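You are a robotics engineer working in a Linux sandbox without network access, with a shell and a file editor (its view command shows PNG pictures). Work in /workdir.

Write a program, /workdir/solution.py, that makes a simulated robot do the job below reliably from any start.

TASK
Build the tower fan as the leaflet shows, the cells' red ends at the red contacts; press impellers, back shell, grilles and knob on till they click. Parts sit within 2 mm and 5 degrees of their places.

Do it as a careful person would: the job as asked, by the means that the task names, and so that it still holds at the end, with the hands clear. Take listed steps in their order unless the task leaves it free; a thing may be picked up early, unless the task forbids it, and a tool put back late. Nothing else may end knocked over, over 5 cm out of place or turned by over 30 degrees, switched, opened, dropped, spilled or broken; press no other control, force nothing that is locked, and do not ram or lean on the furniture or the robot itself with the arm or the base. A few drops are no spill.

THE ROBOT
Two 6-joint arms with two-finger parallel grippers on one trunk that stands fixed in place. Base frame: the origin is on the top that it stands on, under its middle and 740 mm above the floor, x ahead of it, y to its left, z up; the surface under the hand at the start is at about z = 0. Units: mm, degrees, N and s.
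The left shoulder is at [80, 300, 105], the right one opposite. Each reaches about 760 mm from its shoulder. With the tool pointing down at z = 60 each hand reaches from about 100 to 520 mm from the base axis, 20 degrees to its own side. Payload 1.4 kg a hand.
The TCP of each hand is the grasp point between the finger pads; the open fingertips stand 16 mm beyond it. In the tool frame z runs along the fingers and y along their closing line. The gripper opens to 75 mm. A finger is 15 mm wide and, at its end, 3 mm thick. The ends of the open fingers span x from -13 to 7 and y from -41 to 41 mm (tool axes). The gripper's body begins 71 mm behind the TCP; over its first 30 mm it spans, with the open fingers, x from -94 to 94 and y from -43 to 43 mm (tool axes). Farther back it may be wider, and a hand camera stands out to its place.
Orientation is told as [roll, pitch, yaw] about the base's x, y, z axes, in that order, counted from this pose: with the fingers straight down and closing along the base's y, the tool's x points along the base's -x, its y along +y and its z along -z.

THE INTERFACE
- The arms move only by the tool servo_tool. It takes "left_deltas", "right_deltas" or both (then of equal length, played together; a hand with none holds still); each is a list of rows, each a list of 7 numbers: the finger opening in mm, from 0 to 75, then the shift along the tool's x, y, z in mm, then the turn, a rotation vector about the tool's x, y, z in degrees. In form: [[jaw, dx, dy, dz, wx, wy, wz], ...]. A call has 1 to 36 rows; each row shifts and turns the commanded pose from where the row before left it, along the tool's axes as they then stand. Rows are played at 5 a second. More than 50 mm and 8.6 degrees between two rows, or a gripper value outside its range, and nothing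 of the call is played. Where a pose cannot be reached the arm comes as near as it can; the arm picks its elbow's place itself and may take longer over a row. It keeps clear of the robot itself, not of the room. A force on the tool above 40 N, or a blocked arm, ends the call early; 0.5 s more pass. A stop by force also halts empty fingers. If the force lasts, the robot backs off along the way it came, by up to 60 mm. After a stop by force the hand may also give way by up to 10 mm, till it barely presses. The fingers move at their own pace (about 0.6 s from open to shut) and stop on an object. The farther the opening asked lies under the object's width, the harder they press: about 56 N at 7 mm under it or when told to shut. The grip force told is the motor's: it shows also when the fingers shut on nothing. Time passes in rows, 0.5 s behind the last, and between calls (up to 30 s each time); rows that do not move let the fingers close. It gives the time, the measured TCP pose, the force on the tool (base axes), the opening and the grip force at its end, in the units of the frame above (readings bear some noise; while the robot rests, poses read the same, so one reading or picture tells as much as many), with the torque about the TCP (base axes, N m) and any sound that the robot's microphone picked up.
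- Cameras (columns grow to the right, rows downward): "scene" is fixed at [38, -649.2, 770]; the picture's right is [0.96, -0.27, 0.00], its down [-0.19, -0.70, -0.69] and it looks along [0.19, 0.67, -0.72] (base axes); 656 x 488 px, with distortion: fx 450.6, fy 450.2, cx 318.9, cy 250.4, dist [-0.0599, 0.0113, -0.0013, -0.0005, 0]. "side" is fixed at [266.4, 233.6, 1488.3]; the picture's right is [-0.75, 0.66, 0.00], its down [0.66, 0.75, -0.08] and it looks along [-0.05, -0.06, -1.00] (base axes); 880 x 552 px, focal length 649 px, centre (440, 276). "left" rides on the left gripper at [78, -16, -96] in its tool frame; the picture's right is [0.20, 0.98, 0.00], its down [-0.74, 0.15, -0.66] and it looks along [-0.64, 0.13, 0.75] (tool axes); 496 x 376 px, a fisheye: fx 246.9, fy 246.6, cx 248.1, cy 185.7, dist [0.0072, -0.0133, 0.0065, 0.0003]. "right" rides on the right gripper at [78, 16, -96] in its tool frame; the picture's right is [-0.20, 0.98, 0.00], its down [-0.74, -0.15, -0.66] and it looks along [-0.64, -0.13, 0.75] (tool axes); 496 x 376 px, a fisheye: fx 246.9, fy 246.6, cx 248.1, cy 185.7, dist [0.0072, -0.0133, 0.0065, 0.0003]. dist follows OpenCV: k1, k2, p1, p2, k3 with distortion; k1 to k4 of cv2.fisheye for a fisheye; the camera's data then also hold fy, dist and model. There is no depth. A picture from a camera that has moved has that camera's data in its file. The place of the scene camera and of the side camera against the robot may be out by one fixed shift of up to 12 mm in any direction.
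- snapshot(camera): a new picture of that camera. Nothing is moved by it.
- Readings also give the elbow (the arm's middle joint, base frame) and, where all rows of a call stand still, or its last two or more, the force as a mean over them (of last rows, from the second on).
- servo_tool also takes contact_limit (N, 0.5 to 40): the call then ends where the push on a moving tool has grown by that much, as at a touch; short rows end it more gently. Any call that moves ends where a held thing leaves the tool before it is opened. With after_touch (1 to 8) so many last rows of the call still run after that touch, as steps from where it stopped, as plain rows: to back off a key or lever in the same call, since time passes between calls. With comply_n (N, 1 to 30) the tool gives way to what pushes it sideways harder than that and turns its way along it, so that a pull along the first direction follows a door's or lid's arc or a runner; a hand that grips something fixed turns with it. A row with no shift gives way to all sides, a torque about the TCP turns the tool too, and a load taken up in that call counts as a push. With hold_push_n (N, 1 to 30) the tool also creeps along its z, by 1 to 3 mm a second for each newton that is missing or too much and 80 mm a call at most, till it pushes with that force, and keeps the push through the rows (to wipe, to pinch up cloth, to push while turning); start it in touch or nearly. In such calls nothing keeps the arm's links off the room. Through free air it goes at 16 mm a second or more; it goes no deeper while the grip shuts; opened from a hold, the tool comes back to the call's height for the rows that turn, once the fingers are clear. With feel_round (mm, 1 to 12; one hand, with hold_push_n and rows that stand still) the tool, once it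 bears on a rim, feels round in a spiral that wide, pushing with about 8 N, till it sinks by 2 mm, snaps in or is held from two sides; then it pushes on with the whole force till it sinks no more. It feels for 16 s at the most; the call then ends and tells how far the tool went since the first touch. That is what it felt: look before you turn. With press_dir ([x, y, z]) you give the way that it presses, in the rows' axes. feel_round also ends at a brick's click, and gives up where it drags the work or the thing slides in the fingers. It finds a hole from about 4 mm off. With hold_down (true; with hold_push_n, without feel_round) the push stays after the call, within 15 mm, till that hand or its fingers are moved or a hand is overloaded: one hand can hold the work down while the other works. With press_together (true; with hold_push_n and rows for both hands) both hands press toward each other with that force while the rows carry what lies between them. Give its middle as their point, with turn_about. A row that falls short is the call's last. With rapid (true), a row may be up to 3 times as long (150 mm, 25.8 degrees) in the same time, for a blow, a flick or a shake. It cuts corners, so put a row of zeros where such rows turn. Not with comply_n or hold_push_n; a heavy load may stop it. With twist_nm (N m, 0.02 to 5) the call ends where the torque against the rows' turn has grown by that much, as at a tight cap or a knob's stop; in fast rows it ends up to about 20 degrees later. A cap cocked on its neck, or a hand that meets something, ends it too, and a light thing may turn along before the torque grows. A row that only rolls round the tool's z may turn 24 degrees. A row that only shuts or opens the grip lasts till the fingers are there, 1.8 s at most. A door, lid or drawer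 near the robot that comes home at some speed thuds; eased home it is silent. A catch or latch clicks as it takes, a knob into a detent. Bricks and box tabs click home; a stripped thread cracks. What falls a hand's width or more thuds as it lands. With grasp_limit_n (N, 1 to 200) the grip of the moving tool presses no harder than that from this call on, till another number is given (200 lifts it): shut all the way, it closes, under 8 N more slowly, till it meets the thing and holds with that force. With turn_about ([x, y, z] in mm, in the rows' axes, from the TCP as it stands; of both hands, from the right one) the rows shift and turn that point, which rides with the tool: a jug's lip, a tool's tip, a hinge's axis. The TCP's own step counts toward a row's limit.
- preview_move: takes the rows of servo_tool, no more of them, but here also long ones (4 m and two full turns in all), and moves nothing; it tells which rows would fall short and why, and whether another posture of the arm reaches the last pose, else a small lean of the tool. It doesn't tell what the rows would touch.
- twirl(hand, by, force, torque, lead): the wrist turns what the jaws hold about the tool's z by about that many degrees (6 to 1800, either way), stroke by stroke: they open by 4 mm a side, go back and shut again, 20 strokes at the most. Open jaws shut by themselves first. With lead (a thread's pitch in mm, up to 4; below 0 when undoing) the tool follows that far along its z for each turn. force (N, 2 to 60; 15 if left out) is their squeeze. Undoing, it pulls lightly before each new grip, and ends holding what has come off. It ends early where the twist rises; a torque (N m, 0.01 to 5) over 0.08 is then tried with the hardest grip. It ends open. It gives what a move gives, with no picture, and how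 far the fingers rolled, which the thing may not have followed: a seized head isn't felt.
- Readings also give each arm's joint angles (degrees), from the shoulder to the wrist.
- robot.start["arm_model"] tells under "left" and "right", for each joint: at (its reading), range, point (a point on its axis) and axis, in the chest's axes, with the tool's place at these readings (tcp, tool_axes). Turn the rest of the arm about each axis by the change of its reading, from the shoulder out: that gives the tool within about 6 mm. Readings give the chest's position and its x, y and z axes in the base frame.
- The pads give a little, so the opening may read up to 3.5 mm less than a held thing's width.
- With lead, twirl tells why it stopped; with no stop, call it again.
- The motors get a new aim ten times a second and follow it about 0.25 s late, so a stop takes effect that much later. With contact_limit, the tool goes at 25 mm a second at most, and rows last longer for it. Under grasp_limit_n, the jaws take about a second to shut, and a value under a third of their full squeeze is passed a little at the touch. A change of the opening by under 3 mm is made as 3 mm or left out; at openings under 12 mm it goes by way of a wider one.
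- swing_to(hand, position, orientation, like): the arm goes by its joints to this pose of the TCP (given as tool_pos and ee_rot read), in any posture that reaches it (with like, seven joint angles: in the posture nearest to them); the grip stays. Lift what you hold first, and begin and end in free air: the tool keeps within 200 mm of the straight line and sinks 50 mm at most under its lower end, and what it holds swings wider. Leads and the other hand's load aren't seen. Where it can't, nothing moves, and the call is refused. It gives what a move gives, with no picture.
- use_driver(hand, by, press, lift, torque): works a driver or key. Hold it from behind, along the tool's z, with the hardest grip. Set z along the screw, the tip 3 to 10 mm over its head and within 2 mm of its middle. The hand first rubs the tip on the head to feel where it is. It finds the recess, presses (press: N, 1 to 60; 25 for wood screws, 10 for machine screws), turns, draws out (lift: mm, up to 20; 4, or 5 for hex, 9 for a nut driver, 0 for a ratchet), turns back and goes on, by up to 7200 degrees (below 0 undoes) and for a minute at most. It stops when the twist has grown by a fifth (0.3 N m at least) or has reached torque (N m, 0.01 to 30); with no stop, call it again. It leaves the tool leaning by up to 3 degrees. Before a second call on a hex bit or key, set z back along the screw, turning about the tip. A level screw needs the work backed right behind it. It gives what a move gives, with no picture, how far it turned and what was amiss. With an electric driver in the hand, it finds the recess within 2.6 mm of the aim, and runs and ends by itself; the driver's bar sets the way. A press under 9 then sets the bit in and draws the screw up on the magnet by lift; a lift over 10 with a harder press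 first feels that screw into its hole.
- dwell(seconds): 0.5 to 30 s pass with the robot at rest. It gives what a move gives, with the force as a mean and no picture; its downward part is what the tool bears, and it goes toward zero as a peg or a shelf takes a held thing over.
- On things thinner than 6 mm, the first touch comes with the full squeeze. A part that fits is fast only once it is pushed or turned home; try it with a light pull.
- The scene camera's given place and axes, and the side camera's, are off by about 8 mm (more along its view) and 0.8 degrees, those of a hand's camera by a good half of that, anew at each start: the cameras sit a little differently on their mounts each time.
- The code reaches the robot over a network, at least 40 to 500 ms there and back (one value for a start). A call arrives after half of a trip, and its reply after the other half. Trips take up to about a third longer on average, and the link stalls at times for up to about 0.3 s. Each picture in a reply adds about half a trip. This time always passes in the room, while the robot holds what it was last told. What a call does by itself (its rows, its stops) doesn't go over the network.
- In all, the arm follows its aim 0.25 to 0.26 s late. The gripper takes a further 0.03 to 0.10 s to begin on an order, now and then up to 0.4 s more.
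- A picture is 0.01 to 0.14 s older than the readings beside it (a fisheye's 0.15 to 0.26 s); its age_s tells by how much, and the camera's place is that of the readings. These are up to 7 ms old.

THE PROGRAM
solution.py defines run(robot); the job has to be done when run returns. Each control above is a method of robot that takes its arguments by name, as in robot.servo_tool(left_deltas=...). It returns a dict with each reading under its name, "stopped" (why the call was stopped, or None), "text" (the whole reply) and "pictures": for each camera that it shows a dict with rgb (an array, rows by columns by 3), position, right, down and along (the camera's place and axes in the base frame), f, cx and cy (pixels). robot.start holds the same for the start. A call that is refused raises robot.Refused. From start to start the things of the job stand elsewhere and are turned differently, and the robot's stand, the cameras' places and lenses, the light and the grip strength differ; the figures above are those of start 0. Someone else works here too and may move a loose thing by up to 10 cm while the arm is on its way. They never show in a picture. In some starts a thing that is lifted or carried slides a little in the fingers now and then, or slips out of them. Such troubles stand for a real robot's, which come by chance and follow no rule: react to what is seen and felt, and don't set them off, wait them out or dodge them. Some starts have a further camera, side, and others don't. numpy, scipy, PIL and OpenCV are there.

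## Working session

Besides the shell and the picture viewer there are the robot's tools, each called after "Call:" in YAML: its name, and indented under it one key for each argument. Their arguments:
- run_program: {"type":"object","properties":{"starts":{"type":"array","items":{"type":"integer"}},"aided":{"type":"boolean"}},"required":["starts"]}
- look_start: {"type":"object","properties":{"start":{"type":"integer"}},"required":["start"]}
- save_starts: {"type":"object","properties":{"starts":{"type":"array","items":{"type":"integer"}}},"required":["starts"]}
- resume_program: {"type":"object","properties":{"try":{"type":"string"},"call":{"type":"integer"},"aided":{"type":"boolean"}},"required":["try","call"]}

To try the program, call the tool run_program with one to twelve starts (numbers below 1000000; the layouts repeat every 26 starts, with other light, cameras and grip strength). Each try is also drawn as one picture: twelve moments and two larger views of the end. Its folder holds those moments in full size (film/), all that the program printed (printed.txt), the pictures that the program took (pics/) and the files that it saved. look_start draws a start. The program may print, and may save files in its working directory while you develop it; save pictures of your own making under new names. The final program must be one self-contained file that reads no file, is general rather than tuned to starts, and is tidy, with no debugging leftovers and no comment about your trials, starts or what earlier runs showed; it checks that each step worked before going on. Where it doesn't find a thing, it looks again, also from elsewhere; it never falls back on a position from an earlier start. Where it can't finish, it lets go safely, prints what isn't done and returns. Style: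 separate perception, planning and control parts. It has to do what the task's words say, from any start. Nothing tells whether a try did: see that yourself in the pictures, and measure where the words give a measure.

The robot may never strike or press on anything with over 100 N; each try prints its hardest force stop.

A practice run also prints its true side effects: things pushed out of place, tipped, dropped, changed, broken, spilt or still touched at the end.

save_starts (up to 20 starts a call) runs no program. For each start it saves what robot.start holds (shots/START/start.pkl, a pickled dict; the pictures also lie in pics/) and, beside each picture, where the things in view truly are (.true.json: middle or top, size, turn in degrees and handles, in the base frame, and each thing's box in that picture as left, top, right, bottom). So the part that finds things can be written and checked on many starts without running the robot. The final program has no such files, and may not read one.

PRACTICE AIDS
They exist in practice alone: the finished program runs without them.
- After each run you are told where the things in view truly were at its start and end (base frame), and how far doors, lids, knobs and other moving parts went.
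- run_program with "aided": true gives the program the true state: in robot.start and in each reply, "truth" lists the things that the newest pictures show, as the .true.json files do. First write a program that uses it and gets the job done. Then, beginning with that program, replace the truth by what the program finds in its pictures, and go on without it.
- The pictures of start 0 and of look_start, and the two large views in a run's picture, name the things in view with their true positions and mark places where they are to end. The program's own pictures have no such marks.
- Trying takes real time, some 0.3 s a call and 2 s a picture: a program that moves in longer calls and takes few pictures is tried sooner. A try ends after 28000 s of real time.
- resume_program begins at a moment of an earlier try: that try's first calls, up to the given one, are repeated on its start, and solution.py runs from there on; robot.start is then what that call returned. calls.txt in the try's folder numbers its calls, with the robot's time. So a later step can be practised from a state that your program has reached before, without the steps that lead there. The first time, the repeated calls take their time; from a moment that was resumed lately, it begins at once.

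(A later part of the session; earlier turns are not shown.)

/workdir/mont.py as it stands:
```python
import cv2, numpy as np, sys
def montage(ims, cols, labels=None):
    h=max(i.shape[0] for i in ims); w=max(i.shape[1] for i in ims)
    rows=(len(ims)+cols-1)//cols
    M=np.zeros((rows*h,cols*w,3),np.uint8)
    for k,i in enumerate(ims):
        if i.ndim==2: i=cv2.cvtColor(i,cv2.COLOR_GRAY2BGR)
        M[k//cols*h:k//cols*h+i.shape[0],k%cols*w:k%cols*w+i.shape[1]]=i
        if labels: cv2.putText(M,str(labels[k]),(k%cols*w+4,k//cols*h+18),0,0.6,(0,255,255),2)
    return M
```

```bash
cd /workdir; ls; ls runs; wc -l src/*.py solution.py ex.py dev.py
```

```text
__pycache__
build.sh
dev.py
ex.py
fan.py
i1.pkl
i2.pkl
lib.py
mont.py
o1.txt
o2.txt
old
pics
plot.py
runs
shots
solution.py
src
start0
t.py
truths.py
v
003_start0
004_start0
005_start0
006_start0
007_start1
007_start2
008_start1
008_start8
009_start0
009_start1
009_start11
009_start14
009_start16
009_start18
009_start21
009_start23
009_start3
009_start5
009_start6
009_start9
010_start0
010_start13
010_start17
010_start4
011_start0
011_start14
011_start5
011_start9
012_start0
012_start5
012_start9
   90 src/a_head.py
   75 src/b_kin.py
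  119 src/c_pic.py
  193 src/d_shapes.py
  109 src/e_fit.py
  104 src/f_rig.py
  146 src/g_find.py
  155 src/h_world.py
  112 src/k_plan.py
   81 src/l_grasp.py
  137 src/m_arm.py
  158 src/n_job.py
   51 solution.py
   53 ex.py
   37 dev.py
 1620 total
```

```bash
cd /workdir; cat runs/012_start0/notes.txt
```

```text
missing [] 98.7
checkpoint 43
motor -0.5 left [149.47 451.29] 60 0 47.87 call 43 120.2
  held 48.6 0.98 [  2.91   0.13 -35.31  -0.22  -0.31 -60.06]
  look 0.89 [-0.1  -0.07  0.21 -0.16  0.15  0.  ] asm 0.95 0.55 [-0.1   0.21 -0.13 -0.18  0.05  0.03] err [  0.15  -0.65  21.13   0.07   0.1  -60.2 ]
  trim 0.28 6
  look 0.91 [ 0.   -0.05  0.02 -0.06 -0.01  0.  ] asm 0.97 0.53 [-0.17  0.07  0.06 -0.25  0.05  0.05] err [ -0.17  -0.16  20.95   0.13   0.33 -60.22]
  down 13.5 [-0.27 -0.39 13.62 -0.04  0.36] [0.1, -0.3, 1.4] {}
  down 8.5 [-0.63 -0.58  8.02 -0.02  0.36] [-1.4, -0.3, 1.7] {}
  down 5.5 [-0.57 -0.57  4.84  0.18  0.28] [-0.8, -0.5, 2.1] {}
  down -2.0 [-0.81 -0.53  0.44 -0.06  0.38] [0.0, -0.3, 3.4] {}
  press 6 [-0.68 -0.44  0.24 -0.02  0.32] [1.1, -0.4, 6.5] {}
  relax [-0.27 -0.65  0.8   0.13  0.16] slid [ 0.09  0.19 -0.08  0.21 -0.08  0.  ] 0.62
  truth (array([-1.18, -1.63,  4.  ]), [9.0, 48.0], 0, 8.0)
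checkpoint 72
motor 61.5 left [252.29 447.27] 45 0 47.4 call 72 168.5
  held 48.9 0.95 [  4.18   0.3  -36.62  -0.04  -0.23 -45.01]
  look 0.9 [-0.12 -0.15  0.22 -0.16  0.23  0.  ] asm 0.92 0.38 [-0.74 -0.51 -0.21  0.11  0.02 -0.05] err [  0.91   0.12  21.08   0.08   0.   -44.98]
  trim 0.2 7
  look 0.93 [-0.03  0.04  0.01  0.08  0.05  0.  ] asm 0.96 0.38 [-0.77 -0.41  0.03  0.1  -0.09 -0.05] err [ -0.07  -0.2   21.34  -0.01   0.24 -44.96]
  down 13.5 [ 0.54  0.05 14.81  0.25  0.09] [-0.4, 0.8, 1.8] {}
  down 8.5 [ 0.58  0.07 10.27  0.12  0.16] [1.1, -0.3, 2.0] {}
  down 5.5 [ 0.43 -0.01  7.4  -0.01  0.24] [-0.3, 0.9, 2.1] {}
  down -2.0 [ 0.29 -0.46  0.34  0.22  0.12] [-0.8, 2.1, 3.1] {}
  press 6 [ 0.57 -0.59  0.21  0.23  0.07] [0.2, -0.5, 7.0] {}
  relax [ 0.54 -0.49  0.74  0.19  0.02] slid [ 0.12  0.01 -0.06 -0.05 -0.09  0.  ] 0.57
  truth (array([60.82, -1.56,  4.  ]), [9.0, 48.0], 0, 21.0)
checkpoint 101
motor 123.5 left [513.88 509.74] 135 0 43.79 call 101 215.1
  held 48.6 0.81 [   3.07    0.34  -42.02    0.21    0.29 -134.04]
  look 0.96 [ 0.09 -0.05  0.02 -0.13 -0.11 -0.  ] asm 0.93 0.27 [-0.56 -1.22  0.24  0.56  0.32  0.16] err [   1.82    1.26   24.24    0.51   -0.83 -134.1 ]
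  trim 0.16 3
  look 0.93 [-0.09  0.09 -0.1   0.06  0.02 -0.  ] asm 0.97 0.23 [-0.22 -1.49  0.83  0.76  0.24  0.14] err [  -0.17    0.49   20.15   -0.19   -0.18 -133.72]
  trim 0.24 0
  look 0.94 [-0.    0.05 -0.06  0.07 -0.03 -0.  ] asm 0.96 0.23 [-0.06 -1.82  0.74  0.84  0.28  0.16] err [  -0.29    0.77   20.26   -0.19   -0.4  -133.73]
  trim 0.34 1
  down 13.5 [ 0.58  0.46 16.06  0.03 -0.58] [1.9, -1.8, 2.4] {}
  down 8.5 [ 0.4   0.59 10.96  0.07 -0.53] [0.0, -0.7, 2.4] {}
  down 5.5 [ 0.06  0.74  7.04  0.1  -0.51] [0.4, -0.4, 2.5] {}
  down -2.0 [-0.07  0.83  1.21  0.23 -0.45] [0.4, 0.2, 3.3] {}
  press 6 [ 0.37  0.32  0.38  0.25 -0.74] [1.1, -1.5, 6.1] {}
  relax [ 0.39  0.49  1.14  0.28 -0.6 ] slid [ 0.04 -0.07  0.05 -0.08  0.   -0.  ] 0.69
  truth (array([123.82,  -1.5 ,   4.  ]), [9.0, 48.0], 0, 155.0)
checkpoint 130
impeller -0.5 left [313.16 567.49] 30 0 47.84 call 130 272.5
  held 33.0 0.9 [  2.26   0.16 -23.29   0.37  -0.16 -34.42]
  look 0.79 [-0.13  0.06 -0.04  0.13  0.23 -1.34] asm 0.87 0.53 [-0.7  -0.23  0.25  0.15 -0.17 -0.06] err [  3.28   1.04  16.15   0.36  -0.09 -35.65]
  trim 0.43 8
  look 0.86 [ 0.04  0.19 -0.01  0.15  0.16  1.24] asm 0.89 0.55 [ 0.18 -0.48  0.46  0.19 -0.25 -0.17] err [ -0.55   0.03  17.81   0.17   0.33 -34.29]
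  trim 0.1 8
  look 0.82 [-0.01 -0.02 -0.09  0.19  0.16 -0.48] asm 0.87 0.54 [ 0.   -0.36  0.56  0.13 -0.34 -0.09] err [  0.22  -0.17  20.35   0.18   0.39 -34.82]
  down 6.0 [1.24 1.25 9.05 0.21 0.41] [0.5, 1.2, 2.3] {}
  down 3.0 [0.29 0.33 6.03 0.16 0.46] [1.8, -1.9, 2.1] {}
  down 1.0 [0.22 0.56 4.86 0.19 0.43] [0.8, -1.5, 2.5] {}
  down -2.0 [0.01 0.64 4.23 0.18 0.43] [2.6, -2.5, 9.1] {}
  press 6 [0.5  0.34 4.29 0.17 0.41] [-0.3, 1.4, 7.1] {}
  press 12 [0.28 0.52 3.72 0.14 0.47] [-1.4, 1.9, 10.6] {}
  press 18 [ 0.37  0.11  2.15 -0.17  0.56] [-3.1, 2.4, 15.8] {'heard': 'snap'}
  press 24 [ 0.28  0.15  1.53 -0.29  0.6 ] [-3.4, 2.3, 22.6] {}
  press 30 [-0.46 -0.67 -1.8  -0.94  0.84] [-2.5, 0.8, 27.4] {}
  relax [0.47 0.55 3.44 0.01 0.53] slid [ 0.12 -0.11  0.03  0.18  0.03  0.06] 0.87
  truth (array([-0.18, -0.63, 24.  ]), [42.0, 57.0], 0, -56.0)
checkpoint 175
impeller 61.5 left [444.83 346.09] 45 0 46.71 call 175 341.5
  held 33.3 0.97 [ -0.     0.17 -23.38  -0.17   0.15 -45.39]
  look 0.79 [-0.07 -0.06  0.08 -0.01  0.41 -0.21] asm 0.92 0.36 [ 0.07 -0.59 -0.33  0.36 -0.32 -0.05] err [  0.84   2.12  15.7   -0.22   0.26 -45.43]
  trim 0.25 4
  look 0.87 [ 0.03  0.07 -0.05 -0.12  0.11  0.17] asm 0.95 0.37 [ 0.6  -0.65 -0.47  0.42 -0.6   0.07] err [ -0.32  -0.19  10.82  -0.79   0.58 -45.3 ]
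  down 6.0 [-0.52 -0.37  7.73 -0.77  0.56] [0.2, -1.2, 3.2] {}
  down 3.0 [-0.42 -0.11  5.48 -0.63  0.5 ] [0.4, -1.6, 3.3] {}
  down 1.0 [-0.26  0.07  5.48 -0.6   0.49] [1.0, -0.8, 4.6] {}
  down -2.0 [-0.23 -0.2   4.79 -0.61  0.52] [1.8, -2.9, 7.7] {}
  press 6 [ 0.11 -0.15  4.78 -0.61  0.47] [0.3, 0.9, 7.2] {}
  press 12 [-0.01 -0.16  4.13 -0.67  0.52] [-0.9, 1.1, 12.3] {}
  press 18 [ 0.05 -0.36  2.56 -0.82  0.55] [-0.6, 0.6, 18.0] {'heard': 'snap'}
  press 24 [ 0.12 -0.64  1.89 -0.89  0.54] [-2.2, 1.4, 23.6] {}
  press 30 [-1.62 -1.85 -2.52 -1.59  0.94] [0.0, 0.6, 28.4] {}
  relax [ 0.43 -0.12  4.22 -0.61  0.7 ] slid [-0.01 -0.07  0.01 -0.07  0.2  -0.06] 0.91
  truth (array([61.82, -0.56, 24.  ]), [42.0, 57.0], 0, 88.0)
checkpoint 206
impeller 123.5 left [458.69 244.61] 225 0 33.22 call 206 391.9
  held 31.7 0.81 [ -5.05   0.39 -22.28  -0.06  -0.11 146.37]
  look 0.84 [ 0.    0.08  0.03 -0.03 -0.01  0.32] asm 0.88 0.26 [ 0.61 -0.42 -0.27  0.02  0.1  -0.14] err [ -0.62   1.98  16.56  -0.64  -0.46 146.98]
  trim 1.42 8
  look 0.82 [-0.02 -0.02  0.12  0.07 -0.09  0.25] asm 0.88 0.26 [ 0.52 -1.27  0.05  0.07 -0.01 -0.16] err [  1.43   1.55  15.96  -0.04  -0.16 147.26]
  trim 0.12 8
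  look 0.89 [ 0.05  0.04 -0.06  0.02 -0.07 -0.37] asm 0.9 0.25 [-0.22 -0.13  0.11  0.12  0.04  0.  ] err [  0.58  -1.38  11.76  -0.53   1.2  146.8 ]
  trim 2.33 8
  down 6.0 [ 0.96  1.35  7.88 -0.34  0.3 ] [1.2, -3.8, 3.1] {}
  down 3.0 [ 0.39  1.14  5.24 -0.28  0.4 ] [1.4, -3.0, 2.9] {}
  down 1.0 [ 0.54  0.88  4.69 -0.22  0.43] [0.8, -0.3, 3.6] {}
  down -2.0 [ 0.71  0.78  4.36 -0.23  0.4 ] [1.9, -2.7, 5.8] {}
  press 6 [ 1.23  0.36  4.31 -0.28  0.39] [0.9, 0.0, 6.3] {}
  press 12 [ 1.13  0.24  3.13 -0.29  0.62] [-0.1, 0.9, 9.6] {}
  press 18 [ 1.31 -0.5   1.94 -0.29  0.8 ] [-1.2, 1.3, 16.3] {}
  press 24 [ 1.59 -0.86  0.56 -0.2   0.86] [-2.0, 3.6, 22.7] {'heard': 'snap'}
  press 30 [ 1.4  -0.85 -3.24  0.21  1.34] [-1.9, 3.4, 27.4] {}
  relax [ 2.02 -0.28  2.97 -0.07  0.4 ] slid [ 0.08  0.04 -0.03 -0.07 -0.23 -0.08] 0.86
  truth (array([123.82,  -0.5 ,  24.  ]), [42.0, 57.0], 0, 22.0)
checkpoint 258
duct -0.5 left [159.36 -45.28] 285 0 47.88 call 258 463.0
  held 46.0 0.82 [  0.86   0.17 -29.58   0.37   0.81  74.84]
  look 0.66 [-0.06  0.17 -0.04  0.33  0.1   0.  ] asm 0.94 0.43 [-0.07 -0.1   0.75 -0.07 -0.63  0.1 ] err [ 0.63 -0.25 22.41  0.62  0.66 74.68]
  trim 1.28 8
  look 0.61 [ 0.05  0.03 -0.19  0.24  0.04  0.  ] asm 0.91 0.43 [-0.54 -0.38  0.81 -0.13 -0.67  0.08] err [ 1.64  1.15 22.11  1.02  0.61 74.68]
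  trim 0.25 1
  look 0.61 [-0.03  0.02  0.05 -0.02 -0.02 -0.  ] asm 0.94 0.43 [-0.66 -0.48  0.88 -0.22 -0.67  0.06] err [ 0.59  0.02 22.3   1.05  0.87 74.7 ]
  trim 0.66 8
  down 14.0 [ 0.55 -0.58 15.25  0.72  1.11] [-0.9, -0.9, 2.8] {}
  down 9.0 [ 0.58 -0.33 10.14  0.76  0.81] [0.5, -0.3, 3.0] {}
  down 5.67 [-0.11 -0.57  5.51  0.77  1.05] [-0.8, 0.7, 2.6] {}
  down -2.0 [-0.02 -0.08 -0.64  0.77  0.89] [0.8, -1.2, 3.6] {}
  press 6 [ 0.32 -0.14 -0.87  0.67  0.87] [0.3, -0.9, 7.1] {}
  relax [ 0.95 -0.45 -0.36  0.26  0.4 ] slid [ 0.04 -0.43 -0.02 -0.59 -0.07 -0.  ] 0.71
  truth (array([-1.18, -1.63, 25.  ]), [37.0, 63.0], 0, 13.0)
checkpoint 297
duct 61.5 right [ 344.9 -343.5] 345 210 43.98 call 297 513.9
  held 47.8 0.91 [  0.51  -0.16 -27.46   0.28   0.4   15.14]
  look 0.69 [ 0.02 -0.12 -0.17 -0.26  0.2   0.  ] asm 0.85 0.4 [ 0.28  0.59  0.16  0.09  0.13 -0.1 ] err [  -1.36   -0.64   22.65   -0.11    0.5  -134.66]
  trim 0.11 4
  look 0.69 [ 0.04 -0.05 -0.19 -0.05  0.11 -0.  ] asm 0.87 0.39 [ 0.18  0.44  1.16  0.14  0.2  -0.08] err [  -0.15    0.14   22.78    0.48    0.64 -134.65]
  down 14.0 [ 0.3   0.12 13.74  0.55  0.52] [2.5, 4.6, 2.9] {}
  down 9.0 [-0.92  0.71  9.87  0.31  0.79] [2.4, 4.1, 1.9] {}
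  down 5.67 [0.3  0.44 5.88 0.52 0.57] [2.4, 4.7, 3.0] {}
  down -2.0 [0.4  0.37 0.29 0.51 0.57] [3.2, 6.4, 3.7] {}
  press 6 [ 0.33 -0.12 -0.64  0.47  0.39] [0.5, 2.0, 6.2] {}
  relax [0.3  0.37 0.11 0.53 0.53] slid [ 0.21 -0.07 -0.19 -0.    0.03  0.  ] 0.77
  truth (array([61.82, -0.56, 25.  ]), [37.0, 63.0], 0, 154.0)
checkpoint 323
duct 123.5 right [ 199.62 -199.11] 30 180 47.09 call 323 556.4
  held 46.8 0.85 [  2.01  -0.21 -26.11  -0.17  -0.18 -30.07]
  look 0.74 [-0.07  0.01  0.04 -0.22  0.02 -0.  ] asm 0.86 0.67 [-0.7   0.04  0.18  0.25  0.16  0.03] err [ -1.43  -0.25  23.97   0.24  -0.09 149.95]
  trim 0.13 0
  look 0.73 [ 0.05 -0.03 -0.05 -0.06 -0.   -0.  ] asm 0.87 0.64 [-1.43 -0.48 -0.29  0.34  0.22  0.09] err [  0.74   0.58  23.03   0.21   0.24 149.59]
  trim 0.23 1
  look 0.73 [-0.08 -0.04  0.02 -0.11  0.06 -0.  ] asm 0.88 0.65 [-1.74 -0.01  0.63  0.45  0.29 -0.01] err [  0.36  -0.27  22.3    0.21   0.6  149.65]
  trim 0.16 6
  down 14.0 [-0.65  0.52 15.01  0.74  0.62] [-0.2, 1.1, 2.1] {}
  down 9.0 [-0.84  0.52 11.56  0.89  0.59] [0.3, 0.7, 2.5] {}
  down 5.67 [-0.85  0.43  7.37  0.96  0.54] [1.3, 1.0, 2.5] {}
  down -2.0 [-1.24  0.91  4.93  1.07  0.47] [1.0, 2.2, 6.9] {}
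  press 6 [-1.56  0.88  4.95  1.19  0.51] [-0.7, -2.3, 5.9] {}
  relax [-1.85  1.03  5.63  1.64  0.34] slid [ 0.37  0.09 -0.19  0.05 -0.34 -0.  ] 0.84
  truth (array([123.82,  -0.5 ,  25.  ]), [37.0, 63.0], 0, 75.0)
checkpoint 353
cell -73.5 left [331.96 369.3 ] 0 0 46.79 call 353 597.9
  held 16.4 0.98 [ -0.28   0.18 -19.81   0.1    1.4    0.26]
  look 0.95 [-0.24 -0.1   0.2   0.01  0.39 -0.16] asm 0.92 0.34 [-0.27 -0.21  0.92  0.03 -0.41  0.03] err [ 0.91  0.13 17.01 -0.33  0.48 -0.17]
  trim 0.28 8
  look 0.95 [-0.2   0.    0.17 -0.    0.26  0.12] asm 0.93 0.34 [-0.54  0.53  1.13  0.11 -0.38  0.09] err [ 0.41 -0.47 17.31 -0.36  0.99 -0.23]
  trim 0.53 8
  look 0.97 [-0.03 -0.01  0.17  0.   -0.05 -0.01] asm 0.97 0.34 [ 0.08 -0.86  1.11  0.06 -0.57 -0.08] err [ 0.06  1.35 17.85 -0.05  1.25 -0.19]
  trim 0.31 3
  down 10.3 [ 0.6   0.14 14.86 -0.38  0.93] [1.3, -0.2, 7.1] {}
  down 5.3 [ 0.19  0.35 11.88 -0.14  0.94] [0.9, -0.5, 8.6] {}
  press 6 [ 0.52  0.42 11.86 -0.19  0.89] [-0.6, 1.7, 6.4] {}
  relax [ 0.41  0.56 12.34 -0.12  0.92] slid [0. 0. 0. 0. 0. 0.] 0.47
  truth (array([-72.16, -16.7 ,  11.  ]), [21.0, 51.0], 12, -91.0)
checkpoint 393
cell -73.5 no plan
checkpoint 394
board -131.5 no plan
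checkpoint 395
back shell 0 left [383.9  137.89] 0 0 46.78 call 395 660.0
  held 59.3 0.69 [  0.59   0.07 -33.57  -0.28  -0.14  -0.11]
  look 0.7 [ 0.06  0.12 -0.07  0.13 -0.02  0.05] asm 0.0 0.0 [0. 0. 0. 0. 0. 0.] err [ 2.52  0.99 54.02 -0.03 -0.13 -0.01]
  trim 0.33 8
  look 0.7 [ 0.01 -0.08  0.05 -0.08  0.01 -0.05] asm 0.0 0.0 [0. 0. 0. 0. 0. 0.] err [ 0.27  0.12 53.91 -0.22  0.08 -0.22]
  down 46.0 [ 0.67  0.6  46.63 -0.08 -0.11] [1.5, -1.2, 1.5] {}
  down 41.0 [ 1.2   0.76 41.68 -0.12 -0.08] [-0.3, 0.1, 1.8] {}
  down 16.33 [ 1.41  1.49 16.74 -0.05 -0.17] [-0.6, -0.5, 1.6] {}
  down -2.0 [ 1.54  1.9   4.85 -0.11 -0.07] [3.9, -5.1, 11.1] {}
  press 6 [ 2.06  1.87  4.6  -0.09 -0.09] [-0.8, 0.8, 7.2] {}
  press 12 [ 1.92  1.69  3.62 -0.08  0.08] [-0.3, -0.1, 12.5] {}
  press 18 [ 2.35  1.19  3.13 -0.16  0.11] [0.5, 0.1, 18.9] {}
  press 24 [ 2.36  0.87  2.83 -0.35  0.2 ] [-0.3, 1.4, 24.8] {}
  press 30 [ 1.76 -0.42 -0.7  -0.88  0.68] [-0.8, 2.6, 27.6] {}
  relax [ 2.81  1.16  4.34 -0.04  0.85] slid [-0.25  0.15  0.12  0.17  0.77  0.02] 0.78
  truth (array([ 1.82,  1.37, 26.  ]), [26.0, 75.0], 1, -90.0)
checkpoint 429
grille -0.5 left [ 341.47 -118.13] 195 0 44.6 call 429 706.6
  held 0.0 0.12 [  1.47   0.   -31.64  -0.45   1.51 164.86]
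checkpoint 437
grille 61.5 right [ 225.98 -378.8 ] 330 210 42.88 call 437 718.4
  held 57.2 0.94 [  3.07  -0.16 -17.54  -0.04  -0.21  29.78]
  look 0.81 [-0.01  0.04  0.09  0.14 -0.03 -0.  ] asm 0.87 0.43 [ 0.94  0.93  4.04 -0.25  0.37  0.33] err [  -1.15   -0.38    5.91    0.5     0.17 -120.58]
  trim 0.11 6
  look 0.84 [-0.03  0.09  0.1   0.17 -0.05 -0.  ] asm 0.88 0.43 [ 1.43  1.6   5.14 -0.31  0.62  0.12] err [  -0.63   -0.43    7.44    0.02   -0.6  -120.25]
  trim 0.03 2
  look 0.86 [-0.07  0.04  0.11  0.05  0.04  0.  ] asm 0.89 0.43 [ 1.69  1.62  5.45 -0.32  0.74 -0.03] err [  -0.35    0.11    7.22    0.38   -0.67 -120.17]
  down 2.0 [ 0.18  0.42  2.06  0.47 -0.77] [2.8, 4.6, 3.4] {}
  down 1.67 [ 0.16  0.34  1.94  0.46 -0.78] [2.1, 3.8, 3.7] {}
  down -1.0 [ 0.25  0.47  1.58  0.48 -0.8 ] [3.1, 6.2, 6.5] {}
  down -2.0 [ 0.52  0.62  0.94  0.33 -0.65] [3.9, 8.1, 7.1] {}
  press 6 [ 0.45  0.68  0.87  0.28 -0.61] [-1.0, 0.7, 5.2] {}
  press 12 [ 0.35 -0.08 -0.65  0.17 -0.86] [1.0, 2.4, 12.7] {}
  press 18 [ 0.12 -0.43 -1.85  0.09 -0.99] [2.3, 2.5, 20.3] {}
  press 24 [ 0.26 -1.25 -3.91  0.04 -1.37] [-0.8, -2.4, 23.2] {'heard': 'snap'}
  press 30 [ 1.65 -2.36 -8.93  0.51 -2.21] [-1.3, -0.7, 28.0] {}
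  relax [ 0.07 -0.87 -0.55 -0.41 -1.08] slid [ 0.01  0.05  0.15 -0.16 -0.44 -0.  ] 0.84
  truth (array([63.82,  1.44, 48.  ]), [66.0, 80.0], 1, 151.0)
checkpoint 474
grille 123.5 right [ 463.65 -247.03] 0 180 47.06 call 474 775.2
  held 56.4 0.94 [ -0.35  -0.18 -22.46  -0.45   0.51   0.1 ]
  look 0.9 [-0.11  0.06  0.27  0.13 -0.11  0.  ] asm 0.8 0.59 [ 1.62  2.28  4.69 -0.32  0.17 -0.15] err [  -1.93   -2.12    3.56    0.96   -0.2  -179.83]
  trim 0.43 8
  look 0.87 [-0.07  0.04  0.08  0.12 -0.1  -0.  ] asm 0.84 0.57 [ 2.32  0.46  4.74 -0.5   0.07 -0.02] err [  -0.15    1.32    5.48    0.79   -0.64 -179.95]
  trim 0.33 1
  look 0.88 [-0.03  0.04  0.07  0.11  0.02 -0.  ] asm 0.83 0.58 [ 2.79  0.63  4.95 -0.74  0.   -0.17] err [  -0.44    0.23    5.06    0.61   -0.88 -179.79]
  trim 0.31 3
  down 2.0 [-1.31  0.92  2.24  0.13 -0.86] [1.3, 2.7, 3.1] {}
  down 1.67 [-0.92  0.94  1.97  0.2  -1.05] [-1.1, -0.6, 1.4] {}
  down -1.0 [-1.55  1.15  1.37  0.02 -0.82] [0.9, 1.6, 2.0] {}
  down -2.0 [-1.69  1.25  1.27 -0.02 -0.8 ] [0.2, 0.7, 0.6] {}
  press 6 [-2.66  1.29 -0.52 -0.2  -0.81] [-2.0, -3.2, 3.2] {}
  press 12 [-2.7   1.3  -2.04 -0.1  -1.05] [-1.4, 0.2, 11.1] {}
  press 18 [-2.85  1.22 -3.14 -0.16 -1.36] [-2.9, -0.3, 16.7] {}
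  press 24 [-2.61  1.01 -4.99 -0.11  1.68] [-3.5, -4.4, 21.3] {'heard': 'snap'}
  press 30 [-2.47  0.49 -9.28 -1.04  2.54] [-4.2, -2.3, 26.4] {}
  relax [-2.51  1.86 -2.61  0.91  1.17] slid [ 0.23 -0.02  0.65 -0.33 -0.74 -0.  ] 0.82
  truth (array([62.82,  2.44, 48.  ]), [66.0, 80.0], 1, 151.0)
checkpoint 515
knob -131.5 no plan
```

```bash
cd /workdir; cat solution.py ex.py
```

```text
import sys,traceback
sys.path.insert(0,'/workdir')
from ex import *
def insert(B,robot,arm,seat,yaw):
    W=B.world; kind=arm.load.kind; H=HANDLING[kind]; shell=W.shell
    hover=lambda: raised(seated_tool(arm.load,shell@seat,yaw),H.entry+4)
    B.travel(arm,stance(arm.rig,raised(hover(),12))); arm.go_straight(hover(),4)
    for i in range(3):
        v=arm.look(); h0=arm.load.held; fh=B.sight_load(arm,v,1.); fa=B.sight_assembly(arm,v,shell)
        if fa.support>.5: shell=v.camera@fa.seen_at
        e=twist_of(inv(shell@seat)@arm.tool@arm.load.held)
        note('  look',fh.support,twist_of(inv(h0)@arm.load.held),'asm',fa.support,fa.shown,twist_of(inv(W.shell)@shell),'err',e)
        if norm(e[:2])<.45: break
        if norm(e[:2])>2.5 or abs(e[2]-H.entry-4)>2.5 or (H.across and abs(wrap(e[5],kind.period))>.5): arm.settle(hover())
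        n=robot.n; m=arm.trim(arm.load.held[:3,3],(shell@seat)[:3,3],.35); note('  trim',m,robot.n-n)
    rel=lambda: twist_of(inv(shell@seat)@arm.tool@arm.load.held)[:5]
    T=arm.tool; z0=rel()[2]
    for z in sorted({H.entry-3,max(H.entry-8,-1),H.entry/3,-2},reverse=True):
        arm.go_straight(raised(T,z-z0),2.5,free=False); r=arm.reply
        note('  down',float(z),rel(),r[arm.hand+'_ft_force'],sounds(r))
        if rel()[2]>z+5: break
    for f in ((6,12,18,24,30) if H.press else (6,)):
        q=arm.q+arm.bias+np.sign(arm.sinking())*FRICTION*(abs(arm.sinking())>.02)*.5; a=q+arm.pressing(f,arm.load.held[:3,3]); arm.send([a,a,a]); r=arm.reply
        note('  press',f,rel(),r[arm.hand+'_ft_force'],sounds(r))
    arm.grip(0,2); v=arm.look(); h0=arm.load.held; fh=B.sight_load(arm,v,1.); note('  relax',rel(),'slid',twist_of(inv(h0)@arm.load.held),fh.support)
    P=inv(shell)@arm.tool@arm.load.held
    arm.grip(arm.width+(6 if kind is CELL else 10)); arm.load=None
    arm.go_straight(raised(arm.tool,35)); v=arm.look()
    W.built.append(Part(kind,flat(*seat[:3,3],yaw_of(P))))
    t=truth_near(robot,kind,(shell@seat)[:3,3]); note('  truth',t and (apply(inv(W.shell),t['centre']),t['foot_top_z'],t['tilt'],t['yaw']))
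def run(robot):
    robot=Spy(robot); B=Builder(robot); W=B.world
    try:
        k=restore(B,robot)
        if k is None: B.survey(); k={'step':0}
        W=B.world; note('missing',[k.name for k in W.missing()],robot.last['t']); step=-1
        for kind in KIT:
            for x,y in SEATS[kind]:
                step+=1
                if step<k['step']: continue
                seat=flat(x,y,HANDLING[kind].seat); TAG[0]=kind.name; B.arms[0].grip(B.arms[0].jaw); checkpoint(B,robot,step=step)
                o=best_of((p[0],a,part,*p[1:]) for a in B.arms for part in W.of_kind(kind) for p in [plan_direct(W,a.rig,part,seat)] if p)
                if not o: note(kind.name,x,'no plan'); continue
                _,arm,part,y0,y1=o; note(kind.name,x,arm.hand,part.pose[:2,3],y0,y1,o[0],'call',robot.n,robot.last['t'])
                try: f=B.take(arm,part,grasp_pose(kind,part.pose,y0))
                except Trouble as e: note('  ',e); continue
                note('  held',arm.width,f.support,twist_of(DOWN@arm.load.held))
                if abs(arm.width-HANDLING[kind].width+1.5)>4: arm.grip(75); arm.load=None; continue
                insert(B,robot,arm,seat,y1)
    except Exception: note(traceback.format_exc())
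    finally: save(B)
# dev: logging wrappers
from dev import *
import fan
cv2.setNumThreads(0)
LOG=[]; CALLS=[]; TAG=['']
class Spy:
    def __init__(s,robot): s.r=robot; s.start=robot.start; s.Refused=robot.Refused; s.n=0; s.last=robot.start; s.truth=robot.start.get('truth',[])
    def __getattr__(s,name):
        f=getattr(s.r,name)
        def g(**k):
            r=f(**k); s.n+=1
            if 't' in r and name!='preview_move': s.last=r
            if r.get('truth'): s.truth=r['truth']
            CALLS.append(dict(n=s.n,name=name,tag=TAG[0],args=k,reply={a:b for a,b in r.items() if a not in('pictures','truth')})); return r
        return g
_snap=Arm.snapshot
def snapshot(self):
    s=self.robot.snapshot(camera=self.hand); data=s['pictures'][self.hand]
    v=View(Picture(data,self.width),self.rig,self.q,self.way)
    LOG.append(dict(h=self.hand,tag=TAG[0],pic=data,jaw=self.width,q=self.q,way=self.way,truth=self.robot.truth,t=self.reply['t'],n=self.robot.n,load=self.load and (self.load.kind.name,self.load.held.copy()))); return v
Arm.snapshot=snapshot
_send=Arm.send
def send(self,aims,jaw=None,**k):
    try: _send(self,aims,jaw,**k)
    finally: CALLS[-1].update(h=self.hand,aim=aims[-1],q=self.q,way=self.way,bias=self.bias.copy(),tool=self.tool)
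Arm.send=send
F=[None]
def note(*a):
    if F[0] is None: F[0]=open('notes.txt','w')
    print(*[np.round(x,2) if isinstance(x,(float,np.floating)) else x for x in a],file=F[0],flush=True)
def save(B,**k): pickle.dump(dict(log=LOG,calls=CALLS,rigs={a.hand:a.rig for a in B.arms},shell=B.world.shell,built=[(p.kind.name,p.pose) for p in B.world.built],**k),open('log.pkl','wb'))
def sounds(r): return {k:v for k,v in r.items() if 'sound' in k or 'heard' in k or 'micro' in k}
def truth_near(robot,kind,p):
    c=[t for t in robot.truth if kind.name in t['name']]
    return min(c,key=lambda t:norm(np.array(t['centre'][:2])-p[:2])) if c else None

import os,io
class Pk(pickle.Pickler):
    def persistent_id(s,o):
        if isinstance(o,Spy): return 'robot'
        if isinstance(o,Kind): return o.name
class Up(pickle.Unpickler):
    def persistent_load(s,i): return s.robot if i=='robot' else {k.name:k for k in KIT}[i]
def checkpoint(B,robot,**k):
    V=B.world.views; B.world.views=[]
    with open('ck_%d_%.2f.pkl'%(robot.n,robot.last['t']),'wb') as f: Pk(f).dump((B.__dict__,robot.n,robot.last['left_tool_pos'],k))
    B.world.views=V; note('checkpoint',robot.n)
def restore(B,robot):
    if robot.start.get('t',1)==0: return None
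    for f in sorted(glob.glob('/workdir/runs/*/ck_*_%.2f.pkl'%robot.start['t']),reverse=True):
        u=Up(open(f,'rb')); u.robot=robot; d,n,p,k=u.load()
        if norm(np.subtract(p,robot.start['left_tool_pos']))<.6: B.__dict__.update(d); robot.n=n; note('restored',f); return k
    raise Exception('no checkpoint %s'%robot.start['t'])
```

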